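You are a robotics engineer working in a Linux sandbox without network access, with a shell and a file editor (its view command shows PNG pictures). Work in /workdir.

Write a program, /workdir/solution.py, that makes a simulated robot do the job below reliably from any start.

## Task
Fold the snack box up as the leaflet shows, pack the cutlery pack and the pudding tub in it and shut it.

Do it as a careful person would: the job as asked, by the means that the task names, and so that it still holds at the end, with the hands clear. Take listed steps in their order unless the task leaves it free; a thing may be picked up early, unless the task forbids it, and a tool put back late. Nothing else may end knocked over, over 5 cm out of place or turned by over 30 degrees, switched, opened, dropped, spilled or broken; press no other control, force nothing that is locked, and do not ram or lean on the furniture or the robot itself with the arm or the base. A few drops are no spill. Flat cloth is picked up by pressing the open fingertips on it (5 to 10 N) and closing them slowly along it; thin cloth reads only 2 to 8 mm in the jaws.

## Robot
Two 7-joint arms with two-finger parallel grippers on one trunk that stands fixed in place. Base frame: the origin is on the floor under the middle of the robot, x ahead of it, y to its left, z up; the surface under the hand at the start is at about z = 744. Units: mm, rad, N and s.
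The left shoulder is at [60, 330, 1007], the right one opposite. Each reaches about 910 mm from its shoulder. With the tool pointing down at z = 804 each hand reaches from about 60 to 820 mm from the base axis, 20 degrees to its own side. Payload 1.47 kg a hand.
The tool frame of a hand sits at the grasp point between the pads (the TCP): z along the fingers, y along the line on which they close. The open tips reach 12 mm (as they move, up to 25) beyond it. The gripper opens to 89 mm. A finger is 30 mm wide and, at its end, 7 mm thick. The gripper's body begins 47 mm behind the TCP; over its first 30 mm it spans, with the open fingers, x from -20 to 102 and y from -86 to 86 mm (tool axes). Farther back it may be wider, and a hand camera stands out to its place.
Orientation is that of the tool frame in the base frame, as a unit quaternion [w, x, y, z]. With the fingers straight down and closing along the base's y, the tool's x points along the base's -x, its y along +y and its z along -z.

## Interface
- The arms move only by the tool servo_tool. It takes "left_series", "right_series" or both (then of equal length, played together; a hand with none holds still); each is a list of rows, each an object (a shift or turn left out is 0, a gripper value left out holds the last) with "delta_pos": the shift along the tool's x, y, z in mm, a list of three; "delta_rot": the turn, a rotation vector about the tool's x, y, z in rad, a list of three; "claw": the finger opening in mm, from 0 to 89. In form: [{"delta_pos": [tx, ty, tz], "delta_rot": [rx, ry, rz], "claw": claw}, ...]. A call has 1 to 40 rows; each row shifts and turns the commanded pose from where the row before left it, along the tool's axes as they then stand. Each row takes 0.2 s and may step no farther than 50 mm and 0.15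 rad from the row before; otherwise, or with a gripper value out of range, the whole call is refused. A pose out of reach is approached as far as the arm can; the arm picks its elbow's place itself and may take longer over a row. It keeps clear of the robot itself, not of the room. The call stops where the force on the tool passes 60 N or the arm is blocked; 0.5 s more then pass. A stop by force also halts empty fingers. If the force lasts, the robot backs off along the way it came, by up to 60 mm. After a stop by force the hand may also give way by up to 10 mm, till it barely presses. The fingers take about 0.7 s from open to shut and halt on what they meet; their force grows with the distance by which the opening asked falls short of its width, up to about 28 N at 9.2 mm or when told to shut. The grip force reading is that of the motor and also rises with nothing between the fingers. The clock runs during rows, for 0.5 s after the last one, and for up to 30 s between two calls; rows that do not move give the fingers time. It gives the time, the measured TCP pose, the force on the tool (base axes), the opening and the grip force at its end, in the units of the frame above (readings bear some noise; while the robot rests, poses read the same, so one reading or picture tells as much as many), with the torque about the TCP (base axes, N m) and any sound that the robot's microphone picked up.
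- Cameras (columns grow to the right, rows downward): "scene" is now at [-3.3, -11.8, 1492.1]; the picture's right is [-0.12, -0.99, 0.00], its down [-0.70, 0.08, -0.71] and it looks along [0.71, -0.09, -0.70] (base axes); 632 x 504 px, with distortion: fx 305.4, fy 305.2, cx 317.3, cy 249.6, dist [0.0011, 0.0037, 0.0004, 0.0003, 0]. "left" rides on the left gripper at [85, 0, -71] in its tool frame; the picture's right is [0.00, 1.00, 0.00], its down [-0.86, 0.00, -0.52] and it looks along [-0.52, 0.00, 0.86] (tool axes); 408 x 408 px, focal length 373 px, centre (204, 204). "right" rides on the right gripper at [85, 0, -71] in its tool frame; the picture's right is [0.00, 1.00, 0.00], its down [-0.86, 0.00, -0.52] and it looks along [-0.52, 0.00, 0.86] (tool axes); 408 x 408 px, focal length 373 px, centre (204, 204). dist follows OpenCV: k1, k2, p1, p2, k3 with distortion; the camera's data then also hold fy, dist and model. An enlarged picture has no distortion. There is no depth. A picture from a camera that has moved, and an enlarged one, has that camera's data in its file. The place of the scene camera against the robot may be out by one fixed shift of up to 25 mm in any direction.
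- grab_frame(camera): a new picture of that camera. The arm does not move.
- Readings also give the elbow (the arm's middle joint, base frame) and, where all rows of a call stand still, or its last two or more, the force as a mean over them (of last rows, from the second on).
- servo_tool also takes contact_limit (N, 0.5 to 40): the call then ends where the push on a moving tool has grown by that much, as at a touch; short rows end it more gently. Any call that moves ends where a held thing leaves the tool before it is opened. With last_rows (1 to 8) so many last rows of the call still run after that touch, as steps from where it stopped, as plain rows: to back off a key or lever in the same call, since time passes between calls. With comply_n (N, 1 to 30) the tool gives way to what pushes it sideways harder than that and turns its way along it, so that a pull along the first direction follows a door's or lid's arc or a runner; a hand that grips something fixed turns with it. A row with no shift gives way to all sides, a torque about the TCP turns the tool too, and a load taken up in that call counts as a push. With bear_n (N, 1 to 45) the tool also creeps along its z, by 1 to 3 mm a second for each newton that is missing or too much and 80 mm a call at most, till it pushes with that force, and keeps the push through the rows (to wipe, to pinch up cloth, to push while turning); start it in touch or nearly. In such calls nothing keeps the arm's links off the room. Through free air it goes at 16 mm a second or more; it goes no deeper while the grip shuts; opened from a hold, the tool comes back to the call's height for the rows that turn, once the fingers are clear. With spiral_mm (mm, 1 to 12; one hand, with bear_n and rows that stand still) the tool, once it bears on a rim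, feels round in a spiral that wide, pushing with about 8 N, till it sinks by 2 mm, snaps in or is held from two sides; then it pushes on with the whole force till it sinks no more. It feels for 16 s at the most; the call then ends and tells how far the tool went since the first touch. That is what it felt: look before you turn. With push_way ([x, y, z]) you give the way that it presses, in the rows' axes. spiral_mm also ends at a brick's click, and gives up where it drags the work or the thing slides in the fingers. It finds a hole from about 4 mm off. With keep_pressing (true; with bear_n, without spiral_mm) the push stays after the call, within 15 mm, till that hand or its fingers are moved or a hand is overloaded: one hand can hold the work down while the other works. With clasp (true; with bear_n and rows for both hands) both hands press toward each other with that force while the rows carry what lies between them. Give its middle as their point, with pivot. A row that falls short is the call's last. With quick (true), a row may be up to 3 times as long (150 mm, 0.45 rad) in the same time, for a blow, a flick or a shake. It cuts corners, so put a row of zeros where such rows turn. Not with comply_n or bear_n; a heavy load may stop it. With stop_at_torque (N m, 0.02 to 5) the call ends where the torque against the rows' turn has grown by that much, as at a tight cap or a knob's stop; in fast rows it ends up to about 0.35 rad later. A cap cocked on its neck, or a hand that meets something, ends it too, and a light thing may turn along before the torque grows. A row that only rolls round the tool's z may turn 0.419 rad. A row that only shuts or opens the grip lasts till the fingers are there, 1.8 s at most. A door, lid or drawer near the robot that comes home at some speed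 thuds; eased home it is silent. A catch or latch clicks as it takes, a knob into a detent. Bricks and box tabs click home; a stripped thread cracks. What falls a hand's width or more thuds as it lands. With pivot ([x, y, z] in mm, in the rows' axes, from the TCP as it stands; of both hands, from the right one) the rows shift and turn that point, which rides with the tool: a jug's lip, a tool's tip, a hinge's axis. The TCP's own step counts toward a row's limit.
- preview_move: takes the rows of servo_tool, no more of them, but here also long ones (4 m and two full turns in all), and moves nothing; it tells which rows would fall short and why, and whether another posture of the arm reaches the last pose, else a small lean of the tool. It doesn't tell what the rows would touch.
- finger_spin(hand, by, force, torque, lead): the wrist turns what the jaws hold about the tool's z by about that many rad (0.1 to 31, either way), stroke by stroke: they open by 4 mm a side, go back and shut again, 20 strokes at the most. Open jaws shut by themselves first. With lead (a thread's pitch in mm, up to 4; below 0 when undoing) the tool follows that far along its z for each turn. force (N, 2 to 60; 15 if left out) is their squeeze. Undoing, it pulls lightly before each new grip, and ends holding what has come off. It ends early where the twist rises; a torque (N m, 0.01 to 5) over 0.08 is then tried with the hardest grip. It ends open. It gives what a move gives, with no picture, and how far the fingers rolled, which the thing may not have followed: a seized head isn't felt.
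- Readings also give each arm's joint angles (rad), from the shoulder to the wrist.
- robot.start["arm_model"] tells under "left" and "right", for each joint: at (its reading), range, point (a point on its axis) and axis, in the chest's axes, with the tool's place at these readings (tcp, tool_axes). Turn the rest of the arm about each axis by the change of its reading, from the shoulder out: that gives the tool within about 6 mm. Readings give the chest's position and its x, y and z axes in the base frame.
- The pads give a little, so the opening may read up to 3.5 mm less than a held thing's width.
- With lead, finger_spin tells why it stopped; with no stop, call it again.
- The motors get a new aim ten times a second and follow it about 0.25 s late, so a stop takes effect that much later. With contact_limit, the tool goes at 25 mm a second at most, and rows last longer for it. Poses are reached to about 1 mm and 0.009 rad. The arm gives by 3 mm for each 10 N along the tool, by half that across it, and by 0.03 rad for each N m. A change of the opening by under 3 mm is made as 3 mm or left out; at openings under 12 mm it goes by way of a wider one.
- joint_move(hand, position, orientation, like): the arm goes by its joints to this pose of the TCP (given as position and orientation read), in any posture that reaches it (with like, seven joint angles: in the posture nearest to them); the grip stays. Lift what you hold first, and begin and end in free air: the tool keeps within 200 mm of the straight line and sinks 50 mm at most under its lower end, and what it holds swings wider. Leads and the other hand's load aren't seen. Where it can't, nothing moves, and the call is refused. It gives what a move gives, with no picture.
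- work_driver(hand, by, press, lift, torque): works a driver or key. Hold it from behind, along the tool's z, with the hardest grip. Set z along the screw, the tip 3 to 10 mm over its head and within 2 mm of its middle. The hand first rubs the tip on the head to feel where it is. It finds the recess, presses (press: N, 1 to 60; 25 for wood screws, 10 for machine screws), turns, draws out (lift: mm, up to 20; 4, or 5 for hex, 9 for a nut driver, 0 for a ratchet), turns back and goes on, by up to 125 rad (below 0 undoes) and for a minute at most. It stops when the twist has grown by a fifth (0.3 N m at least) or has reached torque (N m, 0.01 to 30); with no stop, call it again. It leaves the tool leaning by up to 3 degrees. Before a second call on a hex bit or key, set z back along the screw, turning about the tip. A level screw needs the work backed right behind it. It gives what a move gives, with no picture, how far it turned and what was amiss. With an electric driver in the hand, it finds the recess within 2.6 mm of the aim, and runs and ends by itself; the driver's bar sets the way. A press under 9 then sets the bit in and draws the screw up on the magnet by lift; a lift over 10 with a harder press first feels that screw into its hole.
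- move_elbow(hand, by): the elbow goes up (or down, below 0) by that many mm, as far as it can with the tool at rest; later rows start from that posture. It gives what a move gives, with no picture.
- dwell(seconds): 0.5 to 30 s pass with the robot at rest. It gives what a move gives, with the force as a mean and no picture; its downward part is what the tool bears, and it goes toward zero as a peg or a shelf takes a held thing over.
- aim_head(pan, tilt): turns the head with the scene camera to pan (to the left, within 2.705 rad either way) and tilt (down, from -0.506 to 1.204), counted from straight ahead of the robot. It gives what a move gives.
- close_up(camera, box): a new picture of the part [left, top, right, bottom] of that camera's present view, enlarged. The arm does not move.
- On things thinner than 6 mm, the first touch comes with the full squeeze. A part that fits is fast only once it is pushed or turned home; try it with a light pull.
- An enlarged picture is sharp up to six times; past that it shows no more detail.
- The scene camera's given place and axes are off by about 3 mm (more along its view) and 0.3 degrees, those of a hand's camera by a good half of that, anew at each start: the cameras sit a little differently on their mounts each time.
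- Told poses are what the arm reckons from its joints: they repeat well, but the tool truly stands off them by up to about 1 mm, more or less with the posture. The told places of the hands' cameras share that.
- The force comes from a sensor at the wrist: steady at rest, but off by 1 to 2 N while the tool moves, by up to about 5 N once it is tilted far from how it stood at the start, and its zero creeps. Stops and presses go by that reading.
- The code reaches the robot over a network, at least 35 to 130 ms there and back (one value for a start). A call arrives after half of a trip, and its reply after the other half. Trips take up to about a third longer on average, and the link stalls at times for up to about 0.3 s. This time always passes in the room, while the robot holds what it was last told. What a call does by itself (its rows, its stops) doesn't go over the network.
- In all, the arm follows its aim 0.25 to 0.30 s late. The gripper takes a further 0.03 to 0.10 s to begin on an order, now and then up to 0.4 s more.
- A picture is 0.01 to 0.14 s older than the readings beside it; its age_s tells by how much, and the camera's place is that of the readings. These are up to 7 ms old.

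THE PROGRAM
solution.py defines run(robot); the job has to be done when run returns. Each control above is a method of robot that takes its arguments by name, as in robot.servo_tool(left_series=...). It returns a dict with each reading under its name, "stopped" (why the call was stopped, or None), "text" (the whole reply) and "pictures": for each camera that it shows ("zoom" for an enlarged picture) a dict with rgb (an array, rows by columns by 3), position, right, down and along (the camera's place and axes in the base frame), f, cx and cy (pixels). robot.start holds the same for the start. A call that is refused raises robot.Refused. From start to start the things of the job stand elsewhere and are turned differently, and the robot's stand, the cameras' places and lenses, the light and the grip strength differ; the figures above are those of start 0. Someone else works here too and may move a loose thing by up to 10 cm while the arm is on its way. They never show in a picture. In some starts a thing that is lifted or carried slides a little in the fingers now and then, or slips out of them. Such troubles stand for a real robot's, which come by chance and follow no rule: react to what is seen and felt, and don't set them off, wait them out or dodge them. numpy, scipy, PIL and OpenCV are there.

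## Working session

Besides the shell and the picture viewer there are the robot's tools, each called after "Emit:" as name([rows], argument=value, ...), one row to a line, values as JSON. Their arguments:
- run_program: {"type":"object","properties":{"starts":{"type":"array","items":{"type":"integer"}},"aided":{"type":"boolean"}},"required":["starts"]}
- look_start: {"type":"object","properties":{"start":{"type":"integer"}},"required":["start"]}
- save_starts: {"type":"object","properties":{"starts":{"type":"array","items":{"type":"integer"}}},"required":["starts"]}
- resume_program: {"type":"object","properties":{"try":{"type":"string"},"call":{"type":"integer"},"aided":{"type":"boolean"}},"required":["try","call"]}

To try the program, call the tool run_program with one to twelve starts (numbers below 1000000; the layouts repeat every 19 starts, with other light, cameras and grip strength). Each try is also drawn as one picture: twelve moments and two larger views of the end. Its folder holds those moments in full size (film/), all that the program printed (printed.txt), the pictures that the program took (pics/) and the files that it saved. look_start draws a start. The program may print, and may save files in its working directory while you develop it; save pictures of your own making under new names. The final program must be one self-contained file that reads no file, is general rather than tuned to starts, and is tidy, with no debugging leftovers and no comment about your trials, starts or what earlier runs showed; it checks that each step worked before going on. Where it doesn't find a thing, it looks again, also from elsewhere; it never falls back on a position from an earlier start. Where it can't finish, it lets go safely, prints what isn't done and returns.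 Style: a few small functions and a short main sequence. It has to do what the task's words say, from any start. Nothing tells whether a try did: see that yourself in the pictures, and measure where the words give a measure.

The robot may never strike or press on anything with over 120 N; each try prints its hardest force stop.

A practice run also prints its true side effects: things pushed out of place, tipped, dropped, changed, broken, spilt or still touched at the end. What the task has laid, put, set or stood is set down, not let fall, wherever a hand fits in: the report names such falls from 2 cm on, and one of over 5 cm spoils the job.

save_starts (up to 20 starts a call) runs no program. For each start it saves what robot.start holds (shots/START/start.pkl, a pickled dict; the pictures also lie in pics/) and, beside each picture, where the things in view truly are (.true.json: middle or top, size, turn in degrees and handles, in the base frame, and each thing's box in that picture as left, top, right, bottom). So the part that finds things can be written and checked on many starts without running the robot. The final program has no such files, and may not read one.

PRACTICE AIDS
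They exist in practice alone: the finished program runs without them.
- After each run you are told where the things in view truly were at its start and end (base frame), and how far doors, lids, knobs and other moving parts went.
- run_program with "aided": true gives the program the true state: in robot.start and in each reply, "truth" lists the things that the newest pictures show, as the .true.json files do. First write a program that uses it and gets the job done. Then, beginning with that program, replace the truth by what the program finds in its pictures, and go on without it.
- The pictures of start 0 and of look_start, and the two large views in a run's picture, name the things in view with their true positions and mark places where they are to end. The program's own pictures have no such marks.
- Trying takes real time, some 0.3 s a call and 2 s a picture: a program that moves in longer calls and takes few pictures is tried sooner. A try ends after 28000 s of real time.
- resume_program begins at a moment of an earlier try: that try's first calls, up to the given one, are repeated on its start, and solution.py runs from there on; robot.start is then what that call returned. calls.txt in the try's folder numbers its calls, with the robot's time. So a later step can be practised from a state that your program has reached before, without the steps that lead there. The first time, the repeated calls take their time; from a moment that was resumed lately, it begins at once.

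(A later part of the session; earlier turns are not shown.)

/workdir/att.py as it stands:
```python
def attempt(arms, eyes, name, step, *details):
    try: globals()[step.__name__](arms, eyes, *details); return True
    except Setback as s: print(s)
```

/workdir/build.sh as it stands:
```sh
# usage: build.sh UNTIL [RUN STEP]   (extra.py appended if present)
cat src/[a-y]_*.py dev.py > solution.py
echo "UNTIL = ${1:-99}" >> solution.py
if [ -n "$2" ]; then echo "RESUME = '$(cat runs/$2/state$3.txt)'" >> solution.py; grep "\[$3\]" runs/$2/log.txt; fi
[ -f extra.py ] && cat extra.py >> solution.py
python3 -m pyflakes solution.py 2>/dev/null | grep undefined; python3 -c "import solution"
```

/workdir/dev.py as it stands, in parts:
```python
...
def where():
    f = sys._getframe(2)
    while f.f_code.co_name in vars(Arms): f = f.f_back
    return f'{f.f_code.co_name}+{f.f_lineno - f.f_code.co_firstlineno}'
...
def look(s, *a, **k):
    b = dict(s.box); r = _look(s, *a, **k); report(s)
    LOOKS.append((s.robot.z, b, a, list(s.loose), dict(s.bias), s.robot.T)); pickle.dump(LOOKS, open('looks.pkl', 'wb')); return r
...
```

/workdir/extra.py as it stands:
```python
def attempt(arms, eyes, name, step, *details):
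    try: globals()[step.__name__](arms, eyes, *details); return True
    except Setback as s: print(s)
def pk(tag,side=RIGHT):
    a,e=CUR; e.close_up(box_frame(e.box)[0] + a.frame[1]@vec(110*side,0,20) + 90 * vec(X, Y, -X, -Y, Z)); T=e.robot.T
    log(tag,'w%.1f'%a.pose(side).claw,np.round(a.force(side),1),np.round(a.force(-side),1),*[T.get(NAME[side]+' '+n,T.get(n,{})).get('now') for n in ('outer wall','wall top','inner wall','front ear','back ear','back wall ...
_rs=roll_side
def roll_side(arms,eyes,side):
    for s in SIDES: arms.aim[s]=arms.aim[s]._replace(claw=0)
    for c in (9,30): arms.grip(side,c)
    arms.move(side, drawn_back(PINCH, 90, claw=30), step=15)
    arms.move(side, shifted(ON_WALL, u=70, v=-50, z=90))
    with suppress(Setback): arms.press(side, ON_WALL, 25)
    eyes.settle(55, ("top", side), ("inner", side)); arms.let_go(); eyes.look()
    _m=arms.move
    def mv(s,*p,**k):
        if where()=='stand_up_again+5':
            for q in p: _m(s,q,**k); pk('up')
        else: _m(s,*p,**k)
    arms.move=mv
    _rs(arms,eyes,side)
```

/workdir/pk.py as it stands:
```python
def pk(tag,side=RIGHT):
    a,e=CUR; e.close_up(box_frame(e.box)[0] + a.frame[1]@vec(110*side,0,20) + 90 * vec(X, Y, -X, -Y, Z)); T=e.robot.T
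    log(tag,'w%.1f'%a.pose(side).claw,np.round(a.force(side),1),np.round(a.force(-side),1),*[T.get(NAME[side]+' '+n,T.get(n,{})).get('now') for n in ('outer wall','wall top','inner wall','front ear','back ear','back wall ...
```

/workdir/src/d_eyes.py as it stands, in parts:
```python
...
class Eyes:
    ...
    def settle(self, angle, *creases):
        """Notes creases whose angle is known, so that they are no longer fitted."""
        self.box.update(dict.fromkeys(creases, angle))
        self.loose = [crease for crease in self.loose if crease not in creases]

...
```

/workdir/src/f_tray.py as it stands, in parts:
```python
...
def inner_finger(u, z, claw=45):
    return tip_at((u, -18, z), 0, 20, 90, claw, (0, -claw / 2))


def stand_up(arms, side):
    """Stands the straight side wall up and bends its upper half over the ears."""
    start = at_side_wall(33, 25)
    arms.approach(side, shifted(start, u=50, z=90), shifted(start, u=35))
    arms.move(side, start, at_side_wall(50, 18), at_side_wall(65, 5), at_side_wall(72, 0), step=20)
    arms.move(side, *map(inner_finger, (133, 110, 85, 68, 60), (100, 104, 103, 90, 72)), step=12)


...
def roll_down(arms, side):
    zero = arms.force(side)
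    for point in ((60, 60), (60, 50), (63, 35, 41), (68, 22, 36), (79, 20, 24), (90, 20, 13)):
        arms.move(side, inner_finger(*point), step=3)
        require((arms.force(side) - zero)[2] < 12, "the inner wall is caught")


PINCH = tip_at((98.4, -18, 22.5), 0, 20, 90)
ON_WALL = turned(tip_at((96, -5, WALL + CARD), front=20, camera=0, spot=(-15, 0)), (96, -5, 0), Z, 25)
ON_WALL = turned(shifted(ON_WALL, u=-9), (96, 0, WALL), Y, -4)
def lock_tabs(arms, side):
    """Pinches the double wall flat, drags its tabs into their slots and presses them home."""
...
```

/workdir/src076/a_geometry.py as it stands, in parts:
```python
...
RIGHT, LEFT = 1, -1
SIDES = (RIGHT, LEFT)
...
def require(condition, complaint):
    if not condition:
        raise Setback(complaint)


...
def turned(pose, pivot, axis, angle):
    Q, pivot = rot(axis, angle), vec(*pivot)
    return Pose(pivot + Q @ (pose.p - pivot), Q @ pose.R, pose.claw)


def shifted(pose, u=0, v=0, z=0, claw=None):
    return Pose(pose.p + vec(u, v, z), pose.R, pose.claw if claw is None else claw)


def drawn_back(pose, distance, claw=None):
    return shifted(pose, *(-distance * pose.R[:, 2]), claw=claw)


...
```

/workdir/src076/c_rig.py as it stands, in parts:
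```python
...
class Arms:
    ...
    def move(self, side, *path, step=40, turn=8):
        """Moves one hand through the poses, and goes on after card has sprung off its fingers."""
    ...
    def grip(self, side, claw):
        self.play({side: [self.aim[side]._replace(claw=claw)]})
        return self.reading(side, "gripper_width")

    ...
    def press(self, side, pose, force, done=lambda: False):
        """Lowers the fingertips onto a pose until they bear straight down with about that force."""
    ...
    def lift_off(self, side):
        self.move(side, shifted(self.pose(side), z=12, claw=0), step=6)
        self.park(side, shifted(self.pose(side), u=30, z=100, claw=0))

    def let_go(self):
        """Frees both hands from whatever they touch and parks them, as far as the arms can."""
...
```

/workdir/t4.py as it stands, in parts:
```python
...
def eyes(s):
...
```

```bash
cd /workdir; cat src/e_placing.py src/g_packing.py src/h_lid.py; cat s.sh l.sh lg.sh
```

```text
# ---------------------------------------------------------------- laying the blank out

AHEAD = box_frame(flat_blank(400, -165, ROUGH_TABLE_Z, -90))
ASIDE = {RIGHT: tip_at((200, -560, 1000), out=20, front=5, camera=0, claw=30),
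         LEFT: tip_at((275, 205, 870), out=20, front=-5, camera=0, claw=30)}
NOTCHES = [vec((165, right), (-165, left)) for right, left in itertools.product((70, -70), repeat=2)]


def clear_view(arms):
    for side in SIDES:
        arms.take_posture(side, ASIDE[side])


def survey(arms, eyes):
    clear_view(arms)
    for pan in (-0.25, -0.7, 0.2):
        arms.call("aim_head", pan=pan, tilt=0.9)
        if eyes.survey(ROUGH_TABLE_Z):
            return
    raise Setback("the blank is not in view")


def spots(points, places):
    """Points of the box frame for each of many places (x, y, yaw), as complex numbers."""
    return places[:, :2] @ [[1], [1j]] + np.exp(1j * np.radians(places[:, 2:])) * (points[:, :2] @ [1, 1j])


def sample(eyes, plan, points, places):
    """The values of a map of the table under the points, for each place."""
    cells = (spots(points, places + place_of(eyes.bias)) - complex(*GRID[0, 0])) / CELL
    return map_coordinates(plan, [cells.real, cells.imag], order=1, mode="nearest")


def rim(eyes):
    """Points along the edges of all panels as they now stand, in the box frame."""
    shapes = outlines({**eyes.box, **dict.fromkeys(PLACE, 0)}).values()
    return np.vstack([np.linspace(a, b, 6) for shape in shapes for a, b in zip(shape, np.roll(shape, 1, 0))])


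def clearance(eyes):
    """How far each point of the blank's rim now is from other things."""
    return sample(eyes, eyes.room, rim(eyes), place_of(eyes.box)[None])[0]


def excess(value):
    return np.maximum(value, 0)


def clash(eyes, points, places, margin=35):
    """A penalty for lying close to other things or too far over the table's edge."""
    room = sample(eyes, eyes.room, points, places).min(1)
    depth = sample(eyes, eyes.depth, PANELS["base"].outline, places).min(1)
    return 3 * excess(8 - room) + excess(margin - room) ** 2 / 60 + 3 * excess(10 - depth)


def distance_to(shoulder, points):
    return np.abs(points - complex(*shoulder[:2]))


def strain(poses, places):
    """A penalty for wrists that would be too far from their shoulders or too near the robot."""
    cost = 0
    for side, pose in poses:
        u, v, z = drawn_back(pose, WRIST).p
        wrist = spots(vec((side * u, v)), places)[:, 0]
        own, other = distance_to(SHOULDER[side], wrist), distance_to(SHOULDER[-side], wrist)
        reach = np.hypot(own, ROUGH_TABLE_Z + z - SHOULDER[side][2])
        cost += sum(excess(value) ** 2 for value in (reach - 685, 215 - own, 240 - other, 165 - wrist.real)) / 60
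    return cost


def jut(eyes, places):
    """How far the front wall juts out over the table's edge where it is lifted."""
    return -sample(eyes, eyes.depth, vec((-70, -120)), places)[:, 0]


def edge_strain(places):
    return strain(((LEFT, at_front_wall(0, 70, 8, 22)), (RIGHT, BASE_HOLD)), places)


def at_edge(eyes, places):
    """The cost of places for raising the front wall.

    Parts of the blank that touch another thing are moved as little as possible, as it may ride along.
    """
    points, gaps = rim(eyes), clearance(eyes)
    travel = np.abs(spots(points, places) - spots(points, place_of(eyes.box)[None]))
    return (0.02 * np.abs(places[:, 1] + 170) + 0.1 * np.abs(places[:, 2] + 98) + (jut(eyes, places) - 30) ** 2 / 20
            + 0.02 * travel.mean(1) + 0.12 * (travel * (gaps < 8)).max(1)
            + edge_strain(places) + clash(eyes, points[gaps > 30], places))


def in_reach(eyes, places):
    """The cost of places for the folds that are still to come."""
    poses = [(RIGHT, behind_lid(80)), *itertools.product(SIDES, (ON_WALL, PINCH, front_grip(8), at_side_wall(50, 48)))]
    poses += [(LEFT, berth_of(TUB, TUB_PITCH))] if eyes.box["back"] else [(LEFT, BACK_HOLD), (RIGHT, behind_lid(9))]
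    depth = sample(eyes, eyes.depth, vec((-100, -CREASE), (100, -CREASE), (-204, 30)), places).min(1)
    return (0.03 * np.linalg.norm(places[:, :2] - (510, -170), axis=1) + 0.3 * np.abs(places[:, 2] + 98)
            + excess(60 - depth) ** 2 / 60 + strain(poses, places) + clash(eyes, rim(eyes), places, 45))


def route(eyes, goal):
    """Closely spaced places that lead the blank to the goal, bent away from other things like an elastic band."""
    start = place_of(eyes.box)
    places = np.linspace(start, goal, 1 + math.ceil(np.abs((goal - start) / (25, 25, 7)).max()))
    swerves = vec(*itertools.product(range(-20, 21, 2), range(-20, 21, 2), [0]))
    free_rim = rim(eyes)[clearance(eyes) > 30]
    for _, k in itertools.product(range(15), range(1, len(places) - 1)):
        options = (places[k - 1] + places[k + 1]) / 2 + swerves
        places[k] = options[(clash(eyes, free_rim, options, 45) + (swerves ** 2).sum(1) / 12).argmin()]
    travel = np.append(0, np.linalg.norm(np.diff(places, axis=0) * (1, 1, 3), axis=1).cumsum())
    marks = np.linspace(0, travel[-1], 2 + int(travel[-1] / 4))
    return np.column_stack([np.interp(marks, travel, column) for column in places.T])


def lean_to_reach(distance):
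    return math.degrees(math.asin(np.clip((distance - 695) / 235, 0, 0.7)))


def fingertip_track(side, track, z):
    """Base-frame poses of the closed fingers along a track on the table, leaning toward the shoulder."""
    def pose(point):
        way = SHOULDER[side] - point
        lean = np.interp(np.linalg.norm(way[:2]), (400, 600, 810, 860), (12, 30, 30, 45))
        return turned(tip_at(point, lean, spot=(-15, 0)), point, Z, bearing(way))

    return [pose(vec(point.real, point.imag, z)) for point in track]


def feel_table(arms, eyes):
    arms.frame, track = AHEAD, spots(vec((0, 0)), place_of(eyes.box)[None])[0]
    pose = arms.to_box(RIGHT, *fingertip_track(RIGHT, track, eyes.box["z"] + CARD))
    arms.approach(RIGHT, shifted(pose, z=130), shifted(pose, z=26))
    require(arms.feel_way(RIGHT, shifted(pose, z=-28), step=1.5), "the table was not felt")
    z = eyes.box["z"] + arms.pose(RIGHT).p[2] - pose.p[2]
    arms.move(RIGHT, shifted(pose, z=140))
    arms.take_posture(RIGHT, ASIDE[RIGHT])
    eyes.survey(z)
    calibrate(arms, eyes)


def choose_notches(eyes, places):
    """A notch in the blank's rim for each hand, from which it can push the blank through the places."""
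    def cost(side, notch):
        track, depth = spots(notch, places), sample(eyes, eyes.depth, notch, places)
        own, other = distance_to(SHOULDER[side], track), distance_to(SHOULDER[-side], track)
        moves = np.diff(spots(vec((120 * side, 0)), places)[:, 0]) / np.exp(1j * np.radians(places[1:, 2]))
        return (excess(moves.imag * np.sign(notch[0, 1])).sum() + 2 * excess(own.max() - 790) + excess(350 - own.min())
                + 2 * excess(330 - other.min()) + 10 * excess(15 - depth[0, 0]) + 3 * excess(10 - depth.min())
                + 3 * excess(40 - sample(eyes, eyes.room, notch, places).min()))

    return min(NOTCHES, key=lambda pair: sum(map(cost, SIDES, pair[:, None]))
               + excess(150 - np.diff(spots(pair, places)).imag.min()))


def drag(arms, eyes, places):
    """Slides the blank through the places, caged between two fingertips that bear on the table."""
    arms.frame, series = AHEAD, {}
    for side, track in zip(SIDES, spots(choose_notches(eyes, places), places).T):
        overrun = track[-1] + vec(4, 7, 10) * np.exp(1j * np.angle(track[-1] - track[-2]))
        poses = fingertip_track(side, np.append(track, overrun), eyes.box["z"])
        arms.take_posture(side, shifted(poses[0], z=140))
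        arms.press(side, arms.to_box(side, poses[0]), 11)
        series[side] = [shifted(pose, z=arms.aim[side].p[2] - poses[0].p[2]) for pose in poses]
    stopped = arms.play(series)
    require(not stopped, stopped)
    arms.play({side: [shifted(series[side][-1], z=z) for z in (6, 15, 50, 95, 140)] for side in SIDES})
    clear_view(arms)


def overview(arms, eyes):
    clear_view(arms)
    eyes.look()
    eyes.map_table()


def best_place(eyes, cost):
    places = vec(*itertools.product(range(280, 641, 6), range(-460, 21, 15), range(-120, -69, 5)))
    return places[cost(eyes, places).argmin()]


def slide_to_edge(arms, eyes):
    overview(arms, eyes)
    goal = best_place(eyes, at_edge)
    for tries in range(4):
        here = place_of(eyes.box)[None]
        at_ease = edge_strain(here) < edge_strain(goal[None]) + 5 + 10 * tries ** 2
        if at_ease and 17 < jut(eyes, here) < 70 and (np.abs(goal - here) < (40, 40, 10)).all():
            return get_ready(arms, eyes)
        drag(arms, eyes, route(eyes, goal))
        eyes.box.update(zip(PLACE, goal))
        eyes.look()
    raise Setback("the blank does not follow the fingers")


def get_ready(arms, eyes):
    calibrate(arms, eyes)
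    arms.frame = box_frame(eyes.box)
    for side in SIDES:
        arms.take_posture(side, arms.to_base(side, arms.parking(side)))


def calibrate(arms, eyes):
    """Measures the scene camera's error against a hand camera, whose own error cancels between opposite views."""
    arms.frame, fits = box_frame({**eyes.box, "yaw": -90}), []
    for camera in (180, 0):
        arms.approach(RIGHT, tip_at((115 * cos(camera), 30, 250), camera=camera, claw=89))
        fits.append(eyes.fit(eyes.box, *eyes.hand_evidence(RIGHT)))
    arms.take_posture(RIGHT, ASIDE[RIGHT])
    require(np.abs(place_of(fits[0]) - place_of(fits[1])).max() < 15, "the blank moved while it was measured")
    seen = eyes.fit(eyes.biased(eyes.box, 1), *eyes.scene_evidence(), size=0.03)
    seen.update(zip("xyz", eyes.scene.position + (box_frame(seen)[0] - eyes.scene.position) / seen["size"]))
    eyes.box.update({key: (fits[0][key] + fits[1][key]) / 2 for key in PLACE})
    eyes.bias = {key: seen[key] - eyes.box[key] for key in eyes.bias}


# ---------------------------------------------------------------- packing

Thing = namedtuple("Thing", "name mark mark_size mark_gaps height width berth way_in way_out")
PACK = Thing("cutlery pack", blue_lettering, (8, 121), 16, 17, 32, berth=((0, -11, 10), 0),
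             way_in=((-15, 85), (0, 60), (0, 0)), way_out=((0, 60), (-15, 110)))
TUB = Thing("pudding tub", orange_lid, (55, 55), 2, 36, 54, berth=((0, -4, 14), -90),
            way_in=((-20, 80), (-13, 60), (-13, 2), (3, 2), (0, 0)), way_out=((-13, 50), (-43, 120)))
BOARD, TUB_PITCH, SQUEEZE = 8, 28, 4.5


def search_table(arms, eyes, thing):
    """Goes over the table in enlarged pictures, again with the hands elsewhere if they hide the thing."""
    for raised in (False, True):
        for side in SIDES:
            high = arms.to_base(side, shifted(arms.parking(side), u=-100, v=-30, z=120))
            arms.take_posture(side, high if raised else ASIDE[side])
        for u, v in itertools.product((-350, -550, -150, 300), (130, -70, 330)):
            found = eyes.spot(thing, arms.frame[0] + arms.frame[1] @ vec(u, v, 0), 190, BOARD + thing.height)
            if found:
                return found
    raise Setback(f"the {thing.name} is not in view")


def grip_on(arms, side, thing, top, direction):
    """The pose that grips a thing low down and across its width, and how far the hand leans along the thing."""
    to_shoulder = (SHOULDER[side] - top)[:2]
    distance, box_distance = np.linalg.norm(to_shoulder), np.linalg.norm((SHOULDER[side] - arms.frame[0])[:2])
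    if thing is TUB:
        pitch, roll, point, skew = TUB_PITCH, 0, top - vec(4, 0, 24), -120 * side * (distance < 500)
    else:
        lean, skew = lean_to_reach(distance), wrap(direction - bearing(to_shoulder), 180)
        pitch, roll, point = max(lean * cos(skew), lean_to_reach(box_distance)), lean * sin(skew), top - 11.5 * Z
    pose = turned(tip_at(point, pitch, roll, claw=thing.width), top, Z, bearing(to_shoulder) + skew)
    return arms.to_box(side, pose), pitch


def berth_of(thing, pitch):
    point, heading = thing.berth
    return shifted(turned(tip_at(point, pitch, claw=thing.width), point, Z, heading), claw=thing.width - SQUEEZE)


def holds(arms, side, thing):
    return abs(arms.pose(side).claw - thing.width) < 3


def beside_box(pose):
    return shifted(pose, u=max(0, 290 - pose.p[0]))


def pick_up(arms, eyes, thing):
    found = search_table(arms, eyes, thing)
    side = RIGHT if (found[0] - arms.frame[0]) @ arms.frame[1][:, 0] > 0 else LEFT
    grip, pitch = grip_on(arms, side, thing, *found)
    wide = thing.width + 32
    arms.take_posture(-side, ASIDE[-side])
    arms.park(side)
    arms.approach(side, beside_box(shifted(grip, z=170, claw=wide)), shifted(grip, z=170, claw=wide))
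    found = find_mark(eyes.picture(NAME[side]), eyes.palette, thing, found[0][2])
    require(found, f"the {thing.name} is not under the hand")
    grip, pitch = grip_on(arms, side, thing, *found)
    arms.approach(side, shifted(grip, z=thing.height + 8, claw=wide))
    require(not arms.feel_way(side, shifted(grip, claw=wide)), f"a finger landed on the {thing.name}")
    arms.grip(side, thing.width - SQUEEZE)
    require(holds(arms, side, thing), f"the {thing.name} is not in the jaws")
    return side, pitch


def place_in_box(arms, eyes, thing):
    """Where a thing lies in the tray (u, v), or None."""
    found = eyes.spot(thing, arms.frame[0], 130, CARD + thing.height)
    if found:
        u, v, _ = (found[0] - arms.frame[0]) @ arms.frame[1]
        if abs(u) < 85 and abs(v) < 52:
            return u, v
    return None


def carry_in(arms, eyes, side, thing, berth):
    way_in = [shifted(berth, v=v, z=z) for v, z in thing.way_in]
    lifted = shifted(arms.pose(side), z=45, claw=berth.claw)
    arms.move(side, lifted, step=15)
    arms.move(side, beside_box(lifted), shifted(way_in[0], u=270, v=-30, z=-35), step=25)
    eyes.look()
    arms.move(side, shifted(way_in[0], u=200, v=-20), way_in[0], step=25)
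    require(holds(arms, side, thing), f"the {thing.name} slipped out")
    arms.feel_way(side, *way_in[1:])
    require(arms.pose(side).p[2] < berth.p[2] + 8, f"the {thing.name} is caught on the way in")


def put_back(arms, side, grip):
    clear, lifted = shifted(arms.pose(side), z=110 - arms.pose(side).p[2], claw=grip.claw), shifted(grip, z=45)
    arms.move(side, clear, beside_box(clear), beside_box(lifted), lifted, step=20)
    arms.feel_way(side, grip)


def pack(arms, eyes, thing):
    if place_in_box(arms, eyes, thing):
        return
    side, pitch = pick_up(arms, eyes, thing)
    grip, berth, free = arms.aim[side], berth_of(thing, pitch), thing.width * 1.27
    try:
        carry_in(arms, eyes, side, thing, berth)
    except Setback:
        if holds(arms, side, thing):
            put_back(arms, side, arms.to_box(side, grip))
        raise
    arms.grip(side, free)
    way_out = [shifted(berth, v=v, z=z, claw=free) for v, z in thing.way_out]
    arms.move(side, *way_out, shifted(way_out[-1], u=270, v=-20), step=25)
    for side in SIDES:
        arms.park(side)
    eyes.look()
    require(place_in_box(arms, eyes, thing), f"the {thing.name} is not seen in the box")


def make_room(arms, eyes):
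    """Pushes the cutlery pack to the back wall, so that the tub fits in front of it."""
    path = [tip_at((0, v, 12), front=lean) for v, lean in ((-39, 0), (-10, 0), (14, 11))]
    arms.approach(RIGHT, shifted(path[0], u=200, z=130), shifted(path[0], z=110), shifted(path[0], z=60))
    require(not arms.feel_way(RIGHT, path[0]), "there is no gap in front of the cutlery pack")
    arms.feel_way(RIGHT, *path[1:])
    arms.park(RIGHT, path[1], shifted(path[1], z=110), shifted(path[0], u=200, z=130))
    eyes.look()
    place = place_in_box(arms, eyes, PACK)
    require(place and place[1] > 28, "the cutlery pack is not at the back")


# ---------------------------------------------------------------- the lid

LID_V = 61


def fold_flap(arms, eyes):
    """Breaks the flap's crease only so far that its spring will still hold the lid shut."""
    eyes.settle(90, "back")
    take_front_wall(arms, LEFT, 3)
    grip = tip_at((66, LID_V + 1, 208), out=76, camera=0)
    roll = [turned(grip, (0, LID_V + 1, WALL + LID), X, angle) for angle in range(0, 111, 10)]
    arms.approach(RIGHT, drawn_back(grip, 110, claw=60), drawn_back(grip, 50, claw=60))
    arms.move(RIGHT, shifted(grip, claw=60), step=20)
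    require(0.8 < arms.grip(RIGHT, 0) < 5, "the flap is not in the jaws")
    arms.move(RIGHT, *roll)
    arms.wait(4)
    arms.move(RIGHT, *roll[:5:-1])
    arms.grip(RIGHT, 20)
    arms.park(RIGHT, drawn_back(roll[6], 120, claw=20))
    free_front_wall(arms, LEFT)
    require(eyes.look("flap")["flap"] > 35, "the flap is not folded")


def fold_wing(arms, eyes, side):
    """Sweeps the wing round with one finger while the other stays behind the lid."""
    def front_finger(u, ahead):
        claw = max(0, ahead + 3)
        return tip_at((u, LID_V - ahead + claw / 2, 128), out=60, claw=claw, spot=(15, 0))

    take_front_wall(arms, -side, 3)
    path = [front_finger(*point) for point in (
        (137, -22), (137, 4), (130, 22), (112, 33), (94, 38), (78, 37), (67, 30), (60, 20), (59, 11))]
    arms.approach(side, shifted(path[0], u=70, z=40), shifted(path[0], u=30, z=10))
    arms.move(side, *path, step=7)
    arms.wait(10)
    arms.move(side, *path[7:3:-1], step=6)
    arms.park(side, shifted(path[4], u=80, z=35))
    free_front_wall(arms, -side)
    require(eyes.look(("wing", side))["wing", side] > 55, "the wing is not folded in")


def on_lid(lid, radius):
    return vec(-20, CREASE, WALL + 0.5) + rot(X, lid) @ vec(0, CARD / 2, radius)


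def astride(lid, flap, along, lean, slack=0):
    """The open jaws with the front fingertip on the flap and the rear one on the lid."""
    tip, across, normal = on_lid(lid, LID + 0.7) + along * rot(X, lid + flap) @ Z, rot(X, lean) @ Y, rot(X, lid) @ Y
    claw = (on_lid(lid, 0) - tip) @ normal / (across @ normal) + slack
    return tip_at(tip + claw / 2 * across, 22, lean, 0, claw, (15, 0))


def open_lid(arms):
    """Swings a half-shut lid upright again, with the fingers under its flap."""
    hook = [tip_at(on_lid(angle, 128) + 80 * X, out=70) for angle in range(74, -7, -8)]
    arms.approach(RIGHT, shifted(hook[0], u=130, z=40), shifted(hook[0], u=70))
    arms.move(RIGHT, *hook, step=12)
    arms.wait(5)
    arms.move(RIGHT, *hook[:4:-1], step=8)
    arms.park(RIGHT, shifted(hook[5], u=110))


def rear_finger(lid, lean=0):
    return tip_at(on_lid(lid, 80) - 32 * rot(X, lean) @ Y, 22, lean, 0, 64, (15, 0))


def tuck_flap_in(arms):
    """Brings the lid down with the flap squeezed toward it, so that the flap passes behind the front wall."""
    path = [astride(*point) for point in ((0, 52, 34, 0, 24), (0, 62, 36, 0, 22), (2, 88, 39, 0, 18), (20, 98, 40, 3, 10),
                                          (35, 108, 40, 8, 3), (45, 112, 40, 12), (56, 115, 38, 18), (63, 115, 36, 20),
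                                          (69, 113, 33, 20), (72, 110, 27, 14), (76, 104, 20, 7))]
    arms.approach(RIGHT, shifted(path[0], u=170, z=70), shifted(path[0], z=60), shifted(path[0], z=35))
    zero = arms.force(RIGHT)
    arms.move(RIGHT, *path[:3], step=6)
    for pose in *path[3:], rear_finger(82, 5):
        arms.move(RIGHT, pose, step=5)
        require((arms.force(RIGHT) - zero)[2] < 11, "the lid is caught")


def lid_angle(arms, eyes):
    """How far the lid is down, as the right hand's camera sees it from the side."""
    arms.approach(RIGHT, tip_at((170, 0, 190), 25, camera=0, claw=89))
    eyes.settle(90, "lid", "flap", ("wing", RIGHT), ("wing", LEFT))
    return eyes.fit(eyes.box, *eyes.hand_evidence(RIGHT), ["lid"], lid=8)["lid"]


def shut_lid(arms, eyes):
    lid = eyes.look("lid", "flap")["lid"]
    arms.press(LEFT, tip_at((97, -15, WALL + CARD), 7, 25, camera=0, spot=(-15, 0)), 12)
    if lid < 62:
        if lid > 22:
            open_lid(arms)
        tuck_flap_in(arms)
    else:
        arms.approach(RIGHT, shifted(rear_finger(80), z=90))
    arms.move(RIGHT, rear_finger(87), rear_finger(95), step=2.5)
    arms.wait(15)
    arms.move(RIGHT, rear_finger(84), step=1.5)
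    arms.move(RIGHT, shifted(rear_finger(84), u=40, z=110))
    arms.lift_off(LEFT)
    lid = lid_angle(arms, eyes)
    arms.park(RIGHT)
    require(lid > 84, "the lid is not shut")

N=${1:-$(ls runs | tail -1 | cut -d_ -f1)}; for d in runs/${N}_*; do echo "== $d"; awk '/^#/{h=$1 $3} /!!|short#|stop#|END|GAVE|Error|lid seen|heard.*(thud|crack)/{ if($0 !~ /left the tool/) print h, substr($0,1,150)}' $d/log.txt; done
sh lg.sh $1 | grep -v -e bias -e 'find the' -e 'held thing' -e 'click, click' | sed -E 's/ [LR][fb]e=(0\/-[0-9]|90\/9[0-9])//g; s/; the comm.*//; s/^(#[0-9]+) t=[0-9]+ (\[[0-9]+\]).*/\1\2/; s/ z-?[0-9.]+ / /' | awk '/^#[0-9]+\[/{printf "%s",$0; next}{print}'
N=${1:-$(ls runs | tail -1 | cut -d_ -f1)}; for d in runs/${N}_*; do echo "== $d"; cut -c1-${W:-170} $d/log.txt; done
```

```bash
cd /workdir; cat runs/087*/log.txt | cut -c1-200; grep -n -A14 '\[10\]' runs/081_start5/log.txt | cut -c1-200; sed -n 228,262p runs/081_start5/calls.txt | cut -c1-140
```

```text
#233 t=0 [10] lock the right wall
  box 586 -238 -96.7 err 0.8 -1.0 -0.4 z0.3 back=85 Ro=49/51 Rt=55/43 Ri=55/61 Lo=43/43 Lfe=90/95 Lbe=90/97
  back 90.4 88.7
up w88.8 [ 0.6 -1.2  0.5] [-0.3 -0.4 -0.4] 50.2 43.8 61.1 92.7 93.5 88.6 87.1 [-1.4  0.6  0.2]
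up w88.8 [ 0.5 -0.9  1. ] [-0.2 -0.4 -0.5] 50.2 43.8 61.1 92.7 93.5 88.6 87.1 [-1.1  0.6  0.2]
up w88.8 [ 0.3 -1.2  0.6] [-0.4 -0.7 -0.4] 50.2 43.8 61.1 92.7 93.5 88.6 87.1 [-1.4  0.6  0.2]
up w84.8 [ 0.2 -1.1  0.2] [-0.1 -0.4 -0.5] 65.6 43.8 61.1 92.7 None 88.5 87.0 [-1.1  1.   0.1]
up w70.0 [ 1.  -0.9  0.1] [ 0.4 -0.8 -0.4] 85.4 43.8 61.0 92.7 None 88.4 87.1 [-1.1  1.   0.1]
up w48.0 [ 1.  -0.9  0.1] [ 0.1 -0.3 -0.3] 85.7 43.8 61.0 92.9 None 88.2 87.1 [-0.9  1.   0. ]
!! the tabs did not click
GAVE UP
32:#233 t=580 [10] lock the right wall
33-!! there was nothing to press on.
34-  box 585 -238 -97.0 err 0.2 -0.8 -0.7 z0.3 back=87 Ro=82/23 Rt=0/51 Ri=0/57 Lo=44/43 Lfe=90/95
35-!! there was nothing to press on.
36-  box 584 -239 -97.7 err -0.8 -1.0 -0.9 z0.3 back=88 Ro=82/11 Rt=0/51 Ri=0/57 Lo=44/43 Lfe=90/95
37-!! there was nothing to press on.
38-GAVE UP
228 571.7 s joint_move
229 573.9 s servo_tool
230 574.9 s servo_tool
231 579.3 s servo_tool
232 580.1 s joint_move
233 580.1 s close_up
234 584.5 s servo_tool
235 585.9 s servo_tool
236 587.1 s servo_tool
237 591.8 s servo_tool
238 595.6 s servo_tool
239 601.1 s dwell
240 602.9 s servo_tool
241 607.7 s servo_tool
242 608.5 s joint_move
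243 608.6 s close_up
244 611.0 s servo_tool
245 613.0 s servo_tool
246 615.8 s servo_tool
247 617.2 s servo_tool
248 618.6 s servo_tool
249 620.2 s servo_tool
250 621.8 s servo_tool
251 622.8 s servo_tool
252 623.8 s servo_tool
253 625.8 s servo_tool
254 626.6 s servo_tool
255 627.6 s servo_tool
256 629.4 s servo_tool
257 630.6 s servo_tool
258 632.7 s servo_tool
259 635.1 s servo_tool
260 637.7 s servo_tool
261 639.1 s servo_tool
262 640.1 s servo_tool
```

```bash
cd /workdir; cat att.py pk.py - > extra.py <<'E'
def roll_side(arms,eyes,side):
    arms.aim[LEFT]=arms.aim[LEFT]._replace(claw=0)
    _m=arms.move; _g=arms.grip
    def mv(s,*p,**k):
        w=where()
        if w in('stand_up+5',) or w.startswith('roll_down') or w in ('lock_tabs+3','lock_tabs+8','lock_tabs+11'):
            for q in p: _m(s,q,**k); pk(w)
        else: _m(s,*p,**k)
    def gr(s,c):
        r=_g(s,c)
        if s==side: pk('grip%d'%c)
        return r
    arms.move=mv; arms.grip=gr
    stand_up(arms,side); roll_down(arms,side); lock_tabs(arms,side)
E
sh build.sh 10 081_start5 10
```

```text
#233 t=580 [10] lock the right wall
```

Emit:
resume_program(try="081_start5", call=243, aided=true)

```text
start 5: the program ran to its end; ended at 651 s after 45 calls; force stops 0; side effects: snack box front is still touched; picture: runs/088_start5/film.png
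truly, at the start (base frame, mm): snack box middle [550.0, -377.0, 751.0], turned -106.0 degrees; cutlery pack middle [693.0, 66.0, 766.0], turned -81.0 degrees; snack box inside top [554.0, -379.0, 752.0], turned -106.0 degrees; pudding tub middle [788.0, -32.0, 776.0], turned -169.0 degrees; snack box right front ear middle [432.0, -473.0, 751.0], turned to -0.0 degrees (shut 90.0, open 0.0); snack box right outer wall middle [514.0, -504.0, 751.0], turned to -0.0 degrees (shut 90.0, open 0.0); snack box right wall top middle [505.0, -537.0, 751.0], turned to -0.0 degrees (shut 90.0, open 0.0); snack box front wall middle [464.0, -353.0, 751.0], turned to 0.0 degrees (shut 90.0, open 0.0); snack box right inner wall middle [496.0, -568.0, 751.0], turned to 0.0 degrees (shut 90.0, open 0.0); snack box right back ear middle [601.0, -521.0, 751.0], turned to 0.0 degrees (shut 90.0, open 0.0); snack box back wall middle [636.0, -402.0, 751.0], turned to -0.0 degrees (shut 90.0, open 0.0); snack box left front ear middle [500.0, -234.0, 751.0], turned to -0.0 degrees (shut 90.0, open 0.0); snack box left outer wall middle [586.0, -251.0, 751.0], turned to -0.0 degrees (shut 90.0, open 0.0); snack box right lid wing middle [691.0, -538.0, 751.0], turned to 0.0 degrees (shut 90.0, open 0.0); snack box lid middle [721.0, -426.0, 751.0], turned to 0.0 degrees (shut 90.0, open 0.0); snack box left wall top middle [595.0, -218.0, 751.0], turned to 0.0 degrees (shut 90.0, open 0.0)
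truly, at the end (base frame, mm): snack box middle [585.0, -237.0, 751.0], turned -96.0 degrees; cutlery pack middle [693.0, 66.0, 766.0], turned -81.0 degrees; snack box inside top [589.0, -237.0, 752.0], turned -96.0 degrees; pudding tub middle [788.0, -32.0, 776.0], turned -169.0 degrees; snack box front wall middle [525.0, -230.0, 782.0], turned to 87.1 degrees (shut 90.0, open 0.0); snack box left outer wall middle [599.0, -114.0, 772.0], turned to 43.3 degrees (shut 90.0, open 0.0); snack box left wall top middle [602.0, -90.0, 795.0], turned to 1.2 degrees (shut 90.0, open 0.0); snack box back wall middle [645.0, -244.0, 782.0], turned to 86.7 degrees (shut 90.0, open 0.0); snack box left inner wall middle [604.0, -67.0, 819.0], turned to 1.2 degrees (shut 90.0, open 0.0); snack box right front ear middle [540.0, -331.0, 782.0], turned to 89.5 degrees (shut 90.0, open 0.0); snack box lid middle [650.0, -244.0, 870.0], turned to 0.1 degrees (shut 90.0, open 0.0); snack box right inner wall middle [575.0, -332.0, 783.0], turned to 91.2 degrees (shut 90.0, open 0.0); snack box left lid wing middle [663.0, -129.0, 872.0], turned to 0.5 degrees (shut 90.0, open 0.0); snack box right wall top middle [574.0, -335.0, 813.0], turned to 88.2 degrees (shut 90.0, open 0.0); snack box right outer wall middle [574.0, -337.0, 782.0], turned to 89.5 degrees (shut 90.0, open 0.0); snack box tuck flap middle [655.0, -245.0, 955.0], turned to -0.0 degrees (shut 90.0, open 0.0)
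truly, parts that move: snack box right front ear turns from 90 (shut) to 0 (open) degrees: -0 at the start, -14 to 156.5 on the way, 89.5 at the end; snack box right outer wall turns from 90 (shut) to 0 (open) degrees: -0 at the start, -0 to 90.8 on the way, 89.5 at the end; snack box right wall top turns from 90 (shut) to 0 (open) degrees: -0 at the start, -0 to 88.2 on the way, 88.2 at the end; snack box front wall turns from 90 (shut) to 0 (open) degrees: 0 at the start, 0 to 144.8 on the way, 87.1 at the end; snack box right inner wall turns from 90 (shut) to 0 (open) degrees: 0 at the start, -0.1 to 105.9 on the way, 91.2 at the end; snack box right back ear turns from 90 (shut) to 0 (open) degrees: 0 at the start, -18 to 156.9 on the way, 89.5 at the end; snack box back wall turns from 90 (shut) to 0 (open) degrees: -0 at the start, -0 to 94.4 on the way, 86.7 at the end; snack box left front ear turns from 90 (shut) to 0 (open) degrees: -0 at the start, -14 to 160.2 on the way, 95.3 at the end
```

```bash
cd /workdir; sh lg.sh
```

```text
== runs/088_start5
#233 t=0 [10] lock the right wall
stand_up+5 w44.4 [ 0.5 -0.8  0. ] [ 0.  -0.8 -0.7] 77.8 4.5 4.1 93.2 93.5 81.4 86.9 [-0.5  0.3 -0.2]
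stand_up+5 w44.4 [ 0.  -1.1  0.3] [-0.1 -0.5 -0.7] 89.1 4.4 4.0 93.2 93.5 81.4 86.8 [-0.5  0.3 -0.2]
stand_up+5 w44.4 [ 0.8 -1.1  0.5] [ 0.6 -0.4 -0.7] 90.7 18.6 13.6 96.2 93.5 81.4 86.9 [-0.5  0.8 -0.3]
stand_up+5 w44.4 [ 1.1 -0.9  1.5] [ 1.1 -0.6 -0.7] 90.8 47.5 12.8 100.2 93.5 81.4 86.9 [-0.5  0.8 -0.3]
stand_up+5 w44.4 [ 0.5 -0.7  1.9] [ 0.6 -0.8 -0.8] 90.8 66.9 18.8 99.8 93.9 None 86.9 [-1.   0.6 -0.2]
roll_down+3 w44.4 [ 0.9 -0.5  2.4] [ 0.6 -1.  -0.7] 90.7 75.1 28.6 98.2 94.8 82.2 86.9 [-0.8  0.8 -0.5]
roll_down+3 w44.9 [-0.1 -0.6  2.4] [ 0.3 -0.6 -0.6] 90.7 77.4 38.5 98.0 94.8 82.5 86.9 [-0.8  0.3  0. ]
roll_down+3 w40.8 [-0.4 -0.9  1.1] [-0.2 -0.1 -0.7] 90.5 77.9 57.3 93.3 93.5 82.8 86.9 [-0.5  0.3 -0.2]
roll_down+3 w36.0 [-0.8 -0.8  1.2] [-0.4 -0.4 -0.6] 89.6 81.6 67.1 92.8 91.0 83.2 86.9 [-0.9  0.3 -0.2]
roll_down+3 w24.0 [-0.7 -0.6  1.4] [-0.8 -0.5 -0.6] 89.0 84.2 75.8 90.4 89.4 83.5 86.9 [-0.9 -0.1 -0.2]
roll_down+3 w13.9 [-1.  -0.7  0.5] [-1.  -0.8 -0.4] 89.3 81.0 90.5 89.5 89.5 83.6 86.9 [-0.9 -0.2 -0.3]
lock_tabs+3 w6.5 [ 0.5 -0.7 -0.9] [ 0.9 -1.2  0.4] 89.8 74.4 105.9 89.5 89.5 83.6 87.4 [-0.5  0.3 -0.2]
grip0 w6.5 [ 0.5 -0.9 -1.3] [ 0.8 -0.9  0.8] 89.7 74.4 105.9 89.5 89.5 83.6 87.4 [-0.5  0.3 -0.2]
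lock_tabs+8 w6.5 [ 1.  -3.   6.9] [-0.5  0.1 -0.5] 89.8 74.5 105.7 89.5 89.5 83.6 87.1 [-0.8  1.1  0. ]
grip9 w8.8 [ 0.3 -0.6  0.3] [ 0.  -0.6 -0.6] 89.7 74.6 104.5 89.5 89.5 83.6 87.0 [-0.8  0.9  0. ]
grip30 w29.5 [ 0.2 -0.7  0.2] [-0.2 -0.7 -0.4] 89.7 74.6 104.5 89.5 89.5 83.6 87.0 [-0.8  0.9  0. ]
lock_tabs+11 w29.5 [-0.1 -0.6  0.4] [-0.2 -0.6 -0.6] 89.7 74.6 104.5 89.5 89.5 83.6 87.0 [-0.8  0.9  0. ]
  heard#275 mv+4 CC [14, 0]
END #278 t=650
```

```bash
cd /workdir; cat att.py pk.py - > extra.py <<'E'
_rs=roll_side
def roll_side(arms,eyes,side):
    for s in SIDES: arms.aim[s]=arms.aim[s]._replace(claw=0)
    for c in (9,30): arms.grip(side,c)
    arms.move(side, drawn_back(PINCH, 90, claw=30), step=15)
    arms.move(side, shifted(ON_WALL, u=70, v=-50, z=90))
    with suppress(Setback): arms.press(side, ON_WALL, 25)
    eyes.settle(55, ("top", side), ("inner", side)); arms.let_go(); eyes.look()
    _m=arms.move; _g=arms.grip
    def mv(s,*p,**k):
        w=where()
        if w in('stand_up+5',) or w.startswith('roll_down') or w in ('lock_tabs+3','lock_tabs+8','lock_tabs+11','lock_tabs+13'):
            for q in p: _m(s,q,**k); pk(w)
        else: _m(s,*p,**k)
    def gr(s,c):
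        r=_g(s,c)
        if s==side: pk('grip%d'%c)
        return r
    arms.move=mv; arms.grip=gr
    _rs(arms,eyes,side)
E
sh build.sh 10 081_start5 10
```

```text
#233 t=580 [10] lock the right wall
```

Emit:
resume_program(try="081_start5", call=255, aided=true)

```text
start 5: the program ran to its end; ended at 739 s after 75 calls; force stops 0; side effects: snack box front is still touched; picture: runs/089_start5/film.png
truly, at the start (base frame, mm): snack box middle [550.0, -377.0, 751.0], turned -106.0 degrees; cutlery pack middle [693.0, 66.0, 766.0], turned -81.0 degrees; snack box inside top [554.0, -379.0, 752.0], turned -106.0 degrees; pudding tub middle [788.0, -32.0, 776.0], turned -169.0 degrees; snack box right front ear middle [432.0, -473.0, 751.0], turned to -0.0 degrees (shut 90.0, open 0.0); snack box right outer wall middle [514.0, -504.0, 751.0], turned to -0.0 degrees (shut 90.0, open 0.0); snack box right wall top middle [505.0, -537.0, 751.0], turned to -0.0 degrees (shut 90.0, open 0.0); snack box front wall middle [464.0, -353.0, 751.0], turned to 0.0 degrees (shut 90.0, open 0.0); snack box right inner wall middle [496.0, -568.0, 751.0], turned to 0.0 degrees (shut 90.0, open 0.0); snack box right back ear middle [601.0, -521.0, 751.0], turned to 0.0 degrees (shut 90.0, open 0.0); snack box back wall middle [636.0, -402.0, 751.0], turned to -0.0 degrees (shut 90.0, open 0.0); snack box left front ear middle [500.0, -234.0, 751.0], turned to -0.0 degrees (shut 90.0, open 0.0); snack box left outer wall middle [586.0, -251.0, 751.0], turned to -0.0 degrees (shut 90.0, open 0.0); snack box right lid wing middle [691.0, -538.0, 751.0], turned to 0.0 degrees (shut 90.0, open 0.0); snack box lid middle [721.0, -426.0, 751.0],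 turned to 0.0 degrees (shut 90.0, open 0.0); snack box left wall top middle [595.0, -218.0, 751.0], turned to 0.0 degrees (shut 90.0, open 0.0)
truly, at the end (base frame, mm): snack box middle [586.0, -238.0, 751.0], turned -97.0 degrees; snack box inside top [590.0, -238.0, 752.0], turned -97.0 degrees; snack box left front ear middle [563.0, -139.0, 782.0], turned to 95.2 degrees (shut 90.0, open 0.0); snack box front wall middle [526.0, -231.0, 782.0], turned to 86.7 degrees (shut 90.0, open 0.0); snack box left outer wall middle [600.0, -115.0, 772.0], turned to 43.2 degrees (shut 90.0, open 0.0); snack box left back ear middle [631.0, -147.0, 781.0], turned to 96.6 degrees (shut 90.0, open 0.0); snack box back wall middle [645.0, -245.0, 782.0], turned to 87.6 degrees (shut 90.0, open 0.0); snack box left inner wall middle [606.0, -68.0, 819.0], turned to 1.2 degrees (shut 90.0, open 0.0); snack box right front ear middle [541.0, -330.0, 782.0], turned to 93.2 degrees (shut 90.0, open 0.0); snack box lid middle [648.0, -245.0, 870.0], turned to 1.1 degrees (shut 90.0, open 0.0); snack box left lid wing middle [661.0, -130.0, 872.0], turned to 0.5 degrees (shut 90.0, open 0.0); snack box right inner wall middle [573.0, -348.0, 816.0], turned to 63.7 degrees (shut 90.0, open 0.0); snack box right back ear middle [608.0, -338.0, 781.0], turned to 93.5 degrees (shut 90.0, open 0.0); snack box right outer wall middle [572.0, -357.0, 775.0], turned to 51.3 degrees (shut 90.0, open 0.0); snack box right wall top middle [570.0, -376.0, 802.0], turned to 43.0 degrees (shut 90.0, open 0.0); snack box tuck flap middle [650.0, -245.0, 955.0], turned to -0.0 degrees (shut 90.0, open 0.0)
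truly, parts that move: snack box right front ear turns from 90 (shut) to 0 (open) degrees: -0 at the start, -0 to 93.9 on the way, 93.2 at the end; snack box right outer wall turns from 90 (shut) to 0 (open) degrees: -0 at the start, -0 to 90 on the way, 51.3 at the end; snack box right wall top turns from 90 (shut) to 0 (open) degrees: -0 at the start, -0 to 73.5 on the way, 43 at the end; snack box front wall turns from 90 (shut) to 0 (open) degrees: 0 at the start, 0 to 91.1 on the way, 86.7 at the end; snack box right inner wall turns from 90 (shut) to 0 (open) degrees: 0 at the start, 0 to 107.3 on the way, 63.7 at the end; snack box right back ear turns from 90 (shut) to 0 (open) degrees: 0 at the start, 0 to 93.6 on the way, 93.5 at the end; snack box back wall turns from 90 (shut) to 0 (open) degrees: -0 at the start, -0 to 90 on the way, 87.6 at the end; snack box left front ear turns from 90 (shut) to 0 (open) degrees: -0 at the start, -0 to 95.3 on the way, 95.2 at the end
the tabs did not click
```

```bash
cd /workdir; sh lg.sh | sed 's/\[[^]]*\]$//'
```

```text
== runs/089_start5
#233 t=0 [10] lock the right wall
  box 586 -238 -96.7 err 0.8 -1.0 -0.4 z0.3 back=85 Ro=49/51 Rt=55/43 Ri=55/61 Lo=43/43 Lfe=90/95
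  back 90.6 88.9
roll_down+3 w45.1 [ 0.1 -0.3 -0.3] [ 0.4 -0.7 -0.4] 87.0 46.1 62.2 93.2 None 88.0 86.6 
roll_down+3 w45.1 [-0.3 -0.2  0.7] [ 0.4 -1.  -0.4] 86.7 50.7 69.2 93.2 None 88.0 86.6 
roll_down+3 w41.5 [ 0.2 -0.2  0.7] [ 0.3 -0.7 -0.6] 87.0 57.9 78.2 91.5 None 88.0 86.7 
roll_down+3 w36.0 [-0.4 -0.1  0.6] [-0.3 -0.7 -0.2] 87.9 63.2 85.6 None None 88.0 86.6 
roll_down+3 w24.0 [-0.1 -0.8  0.2] [-0.3 -0.4 -0.5] 88.7 67.3 92.6 89.7 None 88.0 86.7 
roll_down+3 w12.8 [-0.3 -0.3  0.2] [-0.2 -0.7 -0.2] 89.4 71.7 100.8 89.5 None 87.8 86.5 
lock_tabs+3 w6.5 [ 1.5  0.1 -0.6] [ 2.  -1.1  1.2] 89.8 73.1 107.2 89.5 None 87.7 86.9 
grip0 w6.5 [ 1.6 -0.4 -0.8] [ 1.7 -0.8  1.5] 89.8 73.0 107.2 89.5 None 87.7 86.9 
lock_tabs+8 w6.5 [ 0.2 -0.3  2.8] [ 1.4 -0.8 -0.5] 89.9 73.5 106.8 89.5 None 87.7 86.8 
grip9 w8.8 [-1.  -0.6  0.3] [-0.7 -0.6 -0.3] 89.7 72.3 105.1 89.5 None 87.7 86.6 
grip30 w30.0 [-0.8 -0.5  0.5] [-0.3 -0.8 -0.5] 89.0 69.9 95.3 89.5 None 87.7 86.7 
lock_tabs+11 w30.0 [-0.5 -1.   0.3] [ 0.1 -0.6 -0.4] 51.3 45.5 63.7 88.5 89.0 87.6 86.6 
lock_tabs+13 w0.0 [-0.  -0.5  0.4] [-0.1 -0.5 -0.4] 51.3 45.5 63.7 88.5 89.0 87.6 86.7 
lock_tabs+13 w0.0 [-0.2 -0.8  0. ] [-0.1 -0.6 -0.4] 51.3 45.5 63.7 88.5 89.0 87.6 86.7 
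lock_tabs+13 w0.0 [-0.2 -0.5  0. ] [-0.2 -0.7 -0.4] 51.3 45.5 63.7 88.5 89.0 87.6 86.7 
lock_tabs+13 w0.0 [-0.1 -0.2  0.7] [-0.1 -0.4 -0.3] 50.3 48.3 68.9 88.5 89.0 87.6 86.8 
lock_tabs+13 w0.0 [-0.1 -3.4  6.6] [-0.7  0.7 -0.4] 50.3 48.3 69.0 89.2 89.0 87.6 86.8 
lock_tabs+13 w0.0 [-0.4 -2.8 12.1] [ 0.   0.4 -0.5] 50.6 46.0 71.4 90.3 89.4 87.6 86.8 
lock_tabs+13 w0.0 [ 0.  -3.8 16.5] [-0.4  0.9 -0.5] 51.0 43.0 74.4 91.8 90.8 87.6 86.7 
lock_tabs+13 w0.0 [-0.8 -4.7 21.7] [-0.8  1.3 -0.3] 51.5 40.4 77.0 93.9 92.8 87.6 86.7 
!! the tabs did not click
GAVE UP
```

```bash
cd /workdir; cp extra.py extra5.py; cat extra5.py - > extra.py <<'E'
def lock_tabs_(arms, side):
    clicks = arms.clicks
    arms.move(side, PINCH, step=1)
    arms.grip(side, 0)
    arms.move(side, shifted(PINCH, z=-5), step=3)
    arms.grip(side, 13)
    P=inner_finger(90, 20, 13)
    for a in (0,2,4,5,6,7,8,10,12):
        arms.move(side, turned(P,(103,0,58),Y,-a), step=1, turn=0.5); pk('sw%d'%a)
    arms.move(side, shifted(turned(P,(103,0,58),Y,-a),z=-5), step=1); pk('down')
    arms.grip(side, 30)
    arms.move(side, drawn_back(PINCH, 90, claw=30), step=15); pk('out')
    arms.move(side, shifted(ON_WALL, u=70, v=-50, z=90))
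    arms.press(side, ON_WALL, 25, done=lambda: arms.clicks > clicks)
    arms.lift_off(side)
    require(arms.clicks > clicks, "the tabs did not click")
lock_tabs=lock_tabs_
E
sed -i "s/ or w.startswith('roll_down')//" extra.py
sh build.sh 10 081_start5 10
```

```text
#233 t=580 [10] lock the right wall
```

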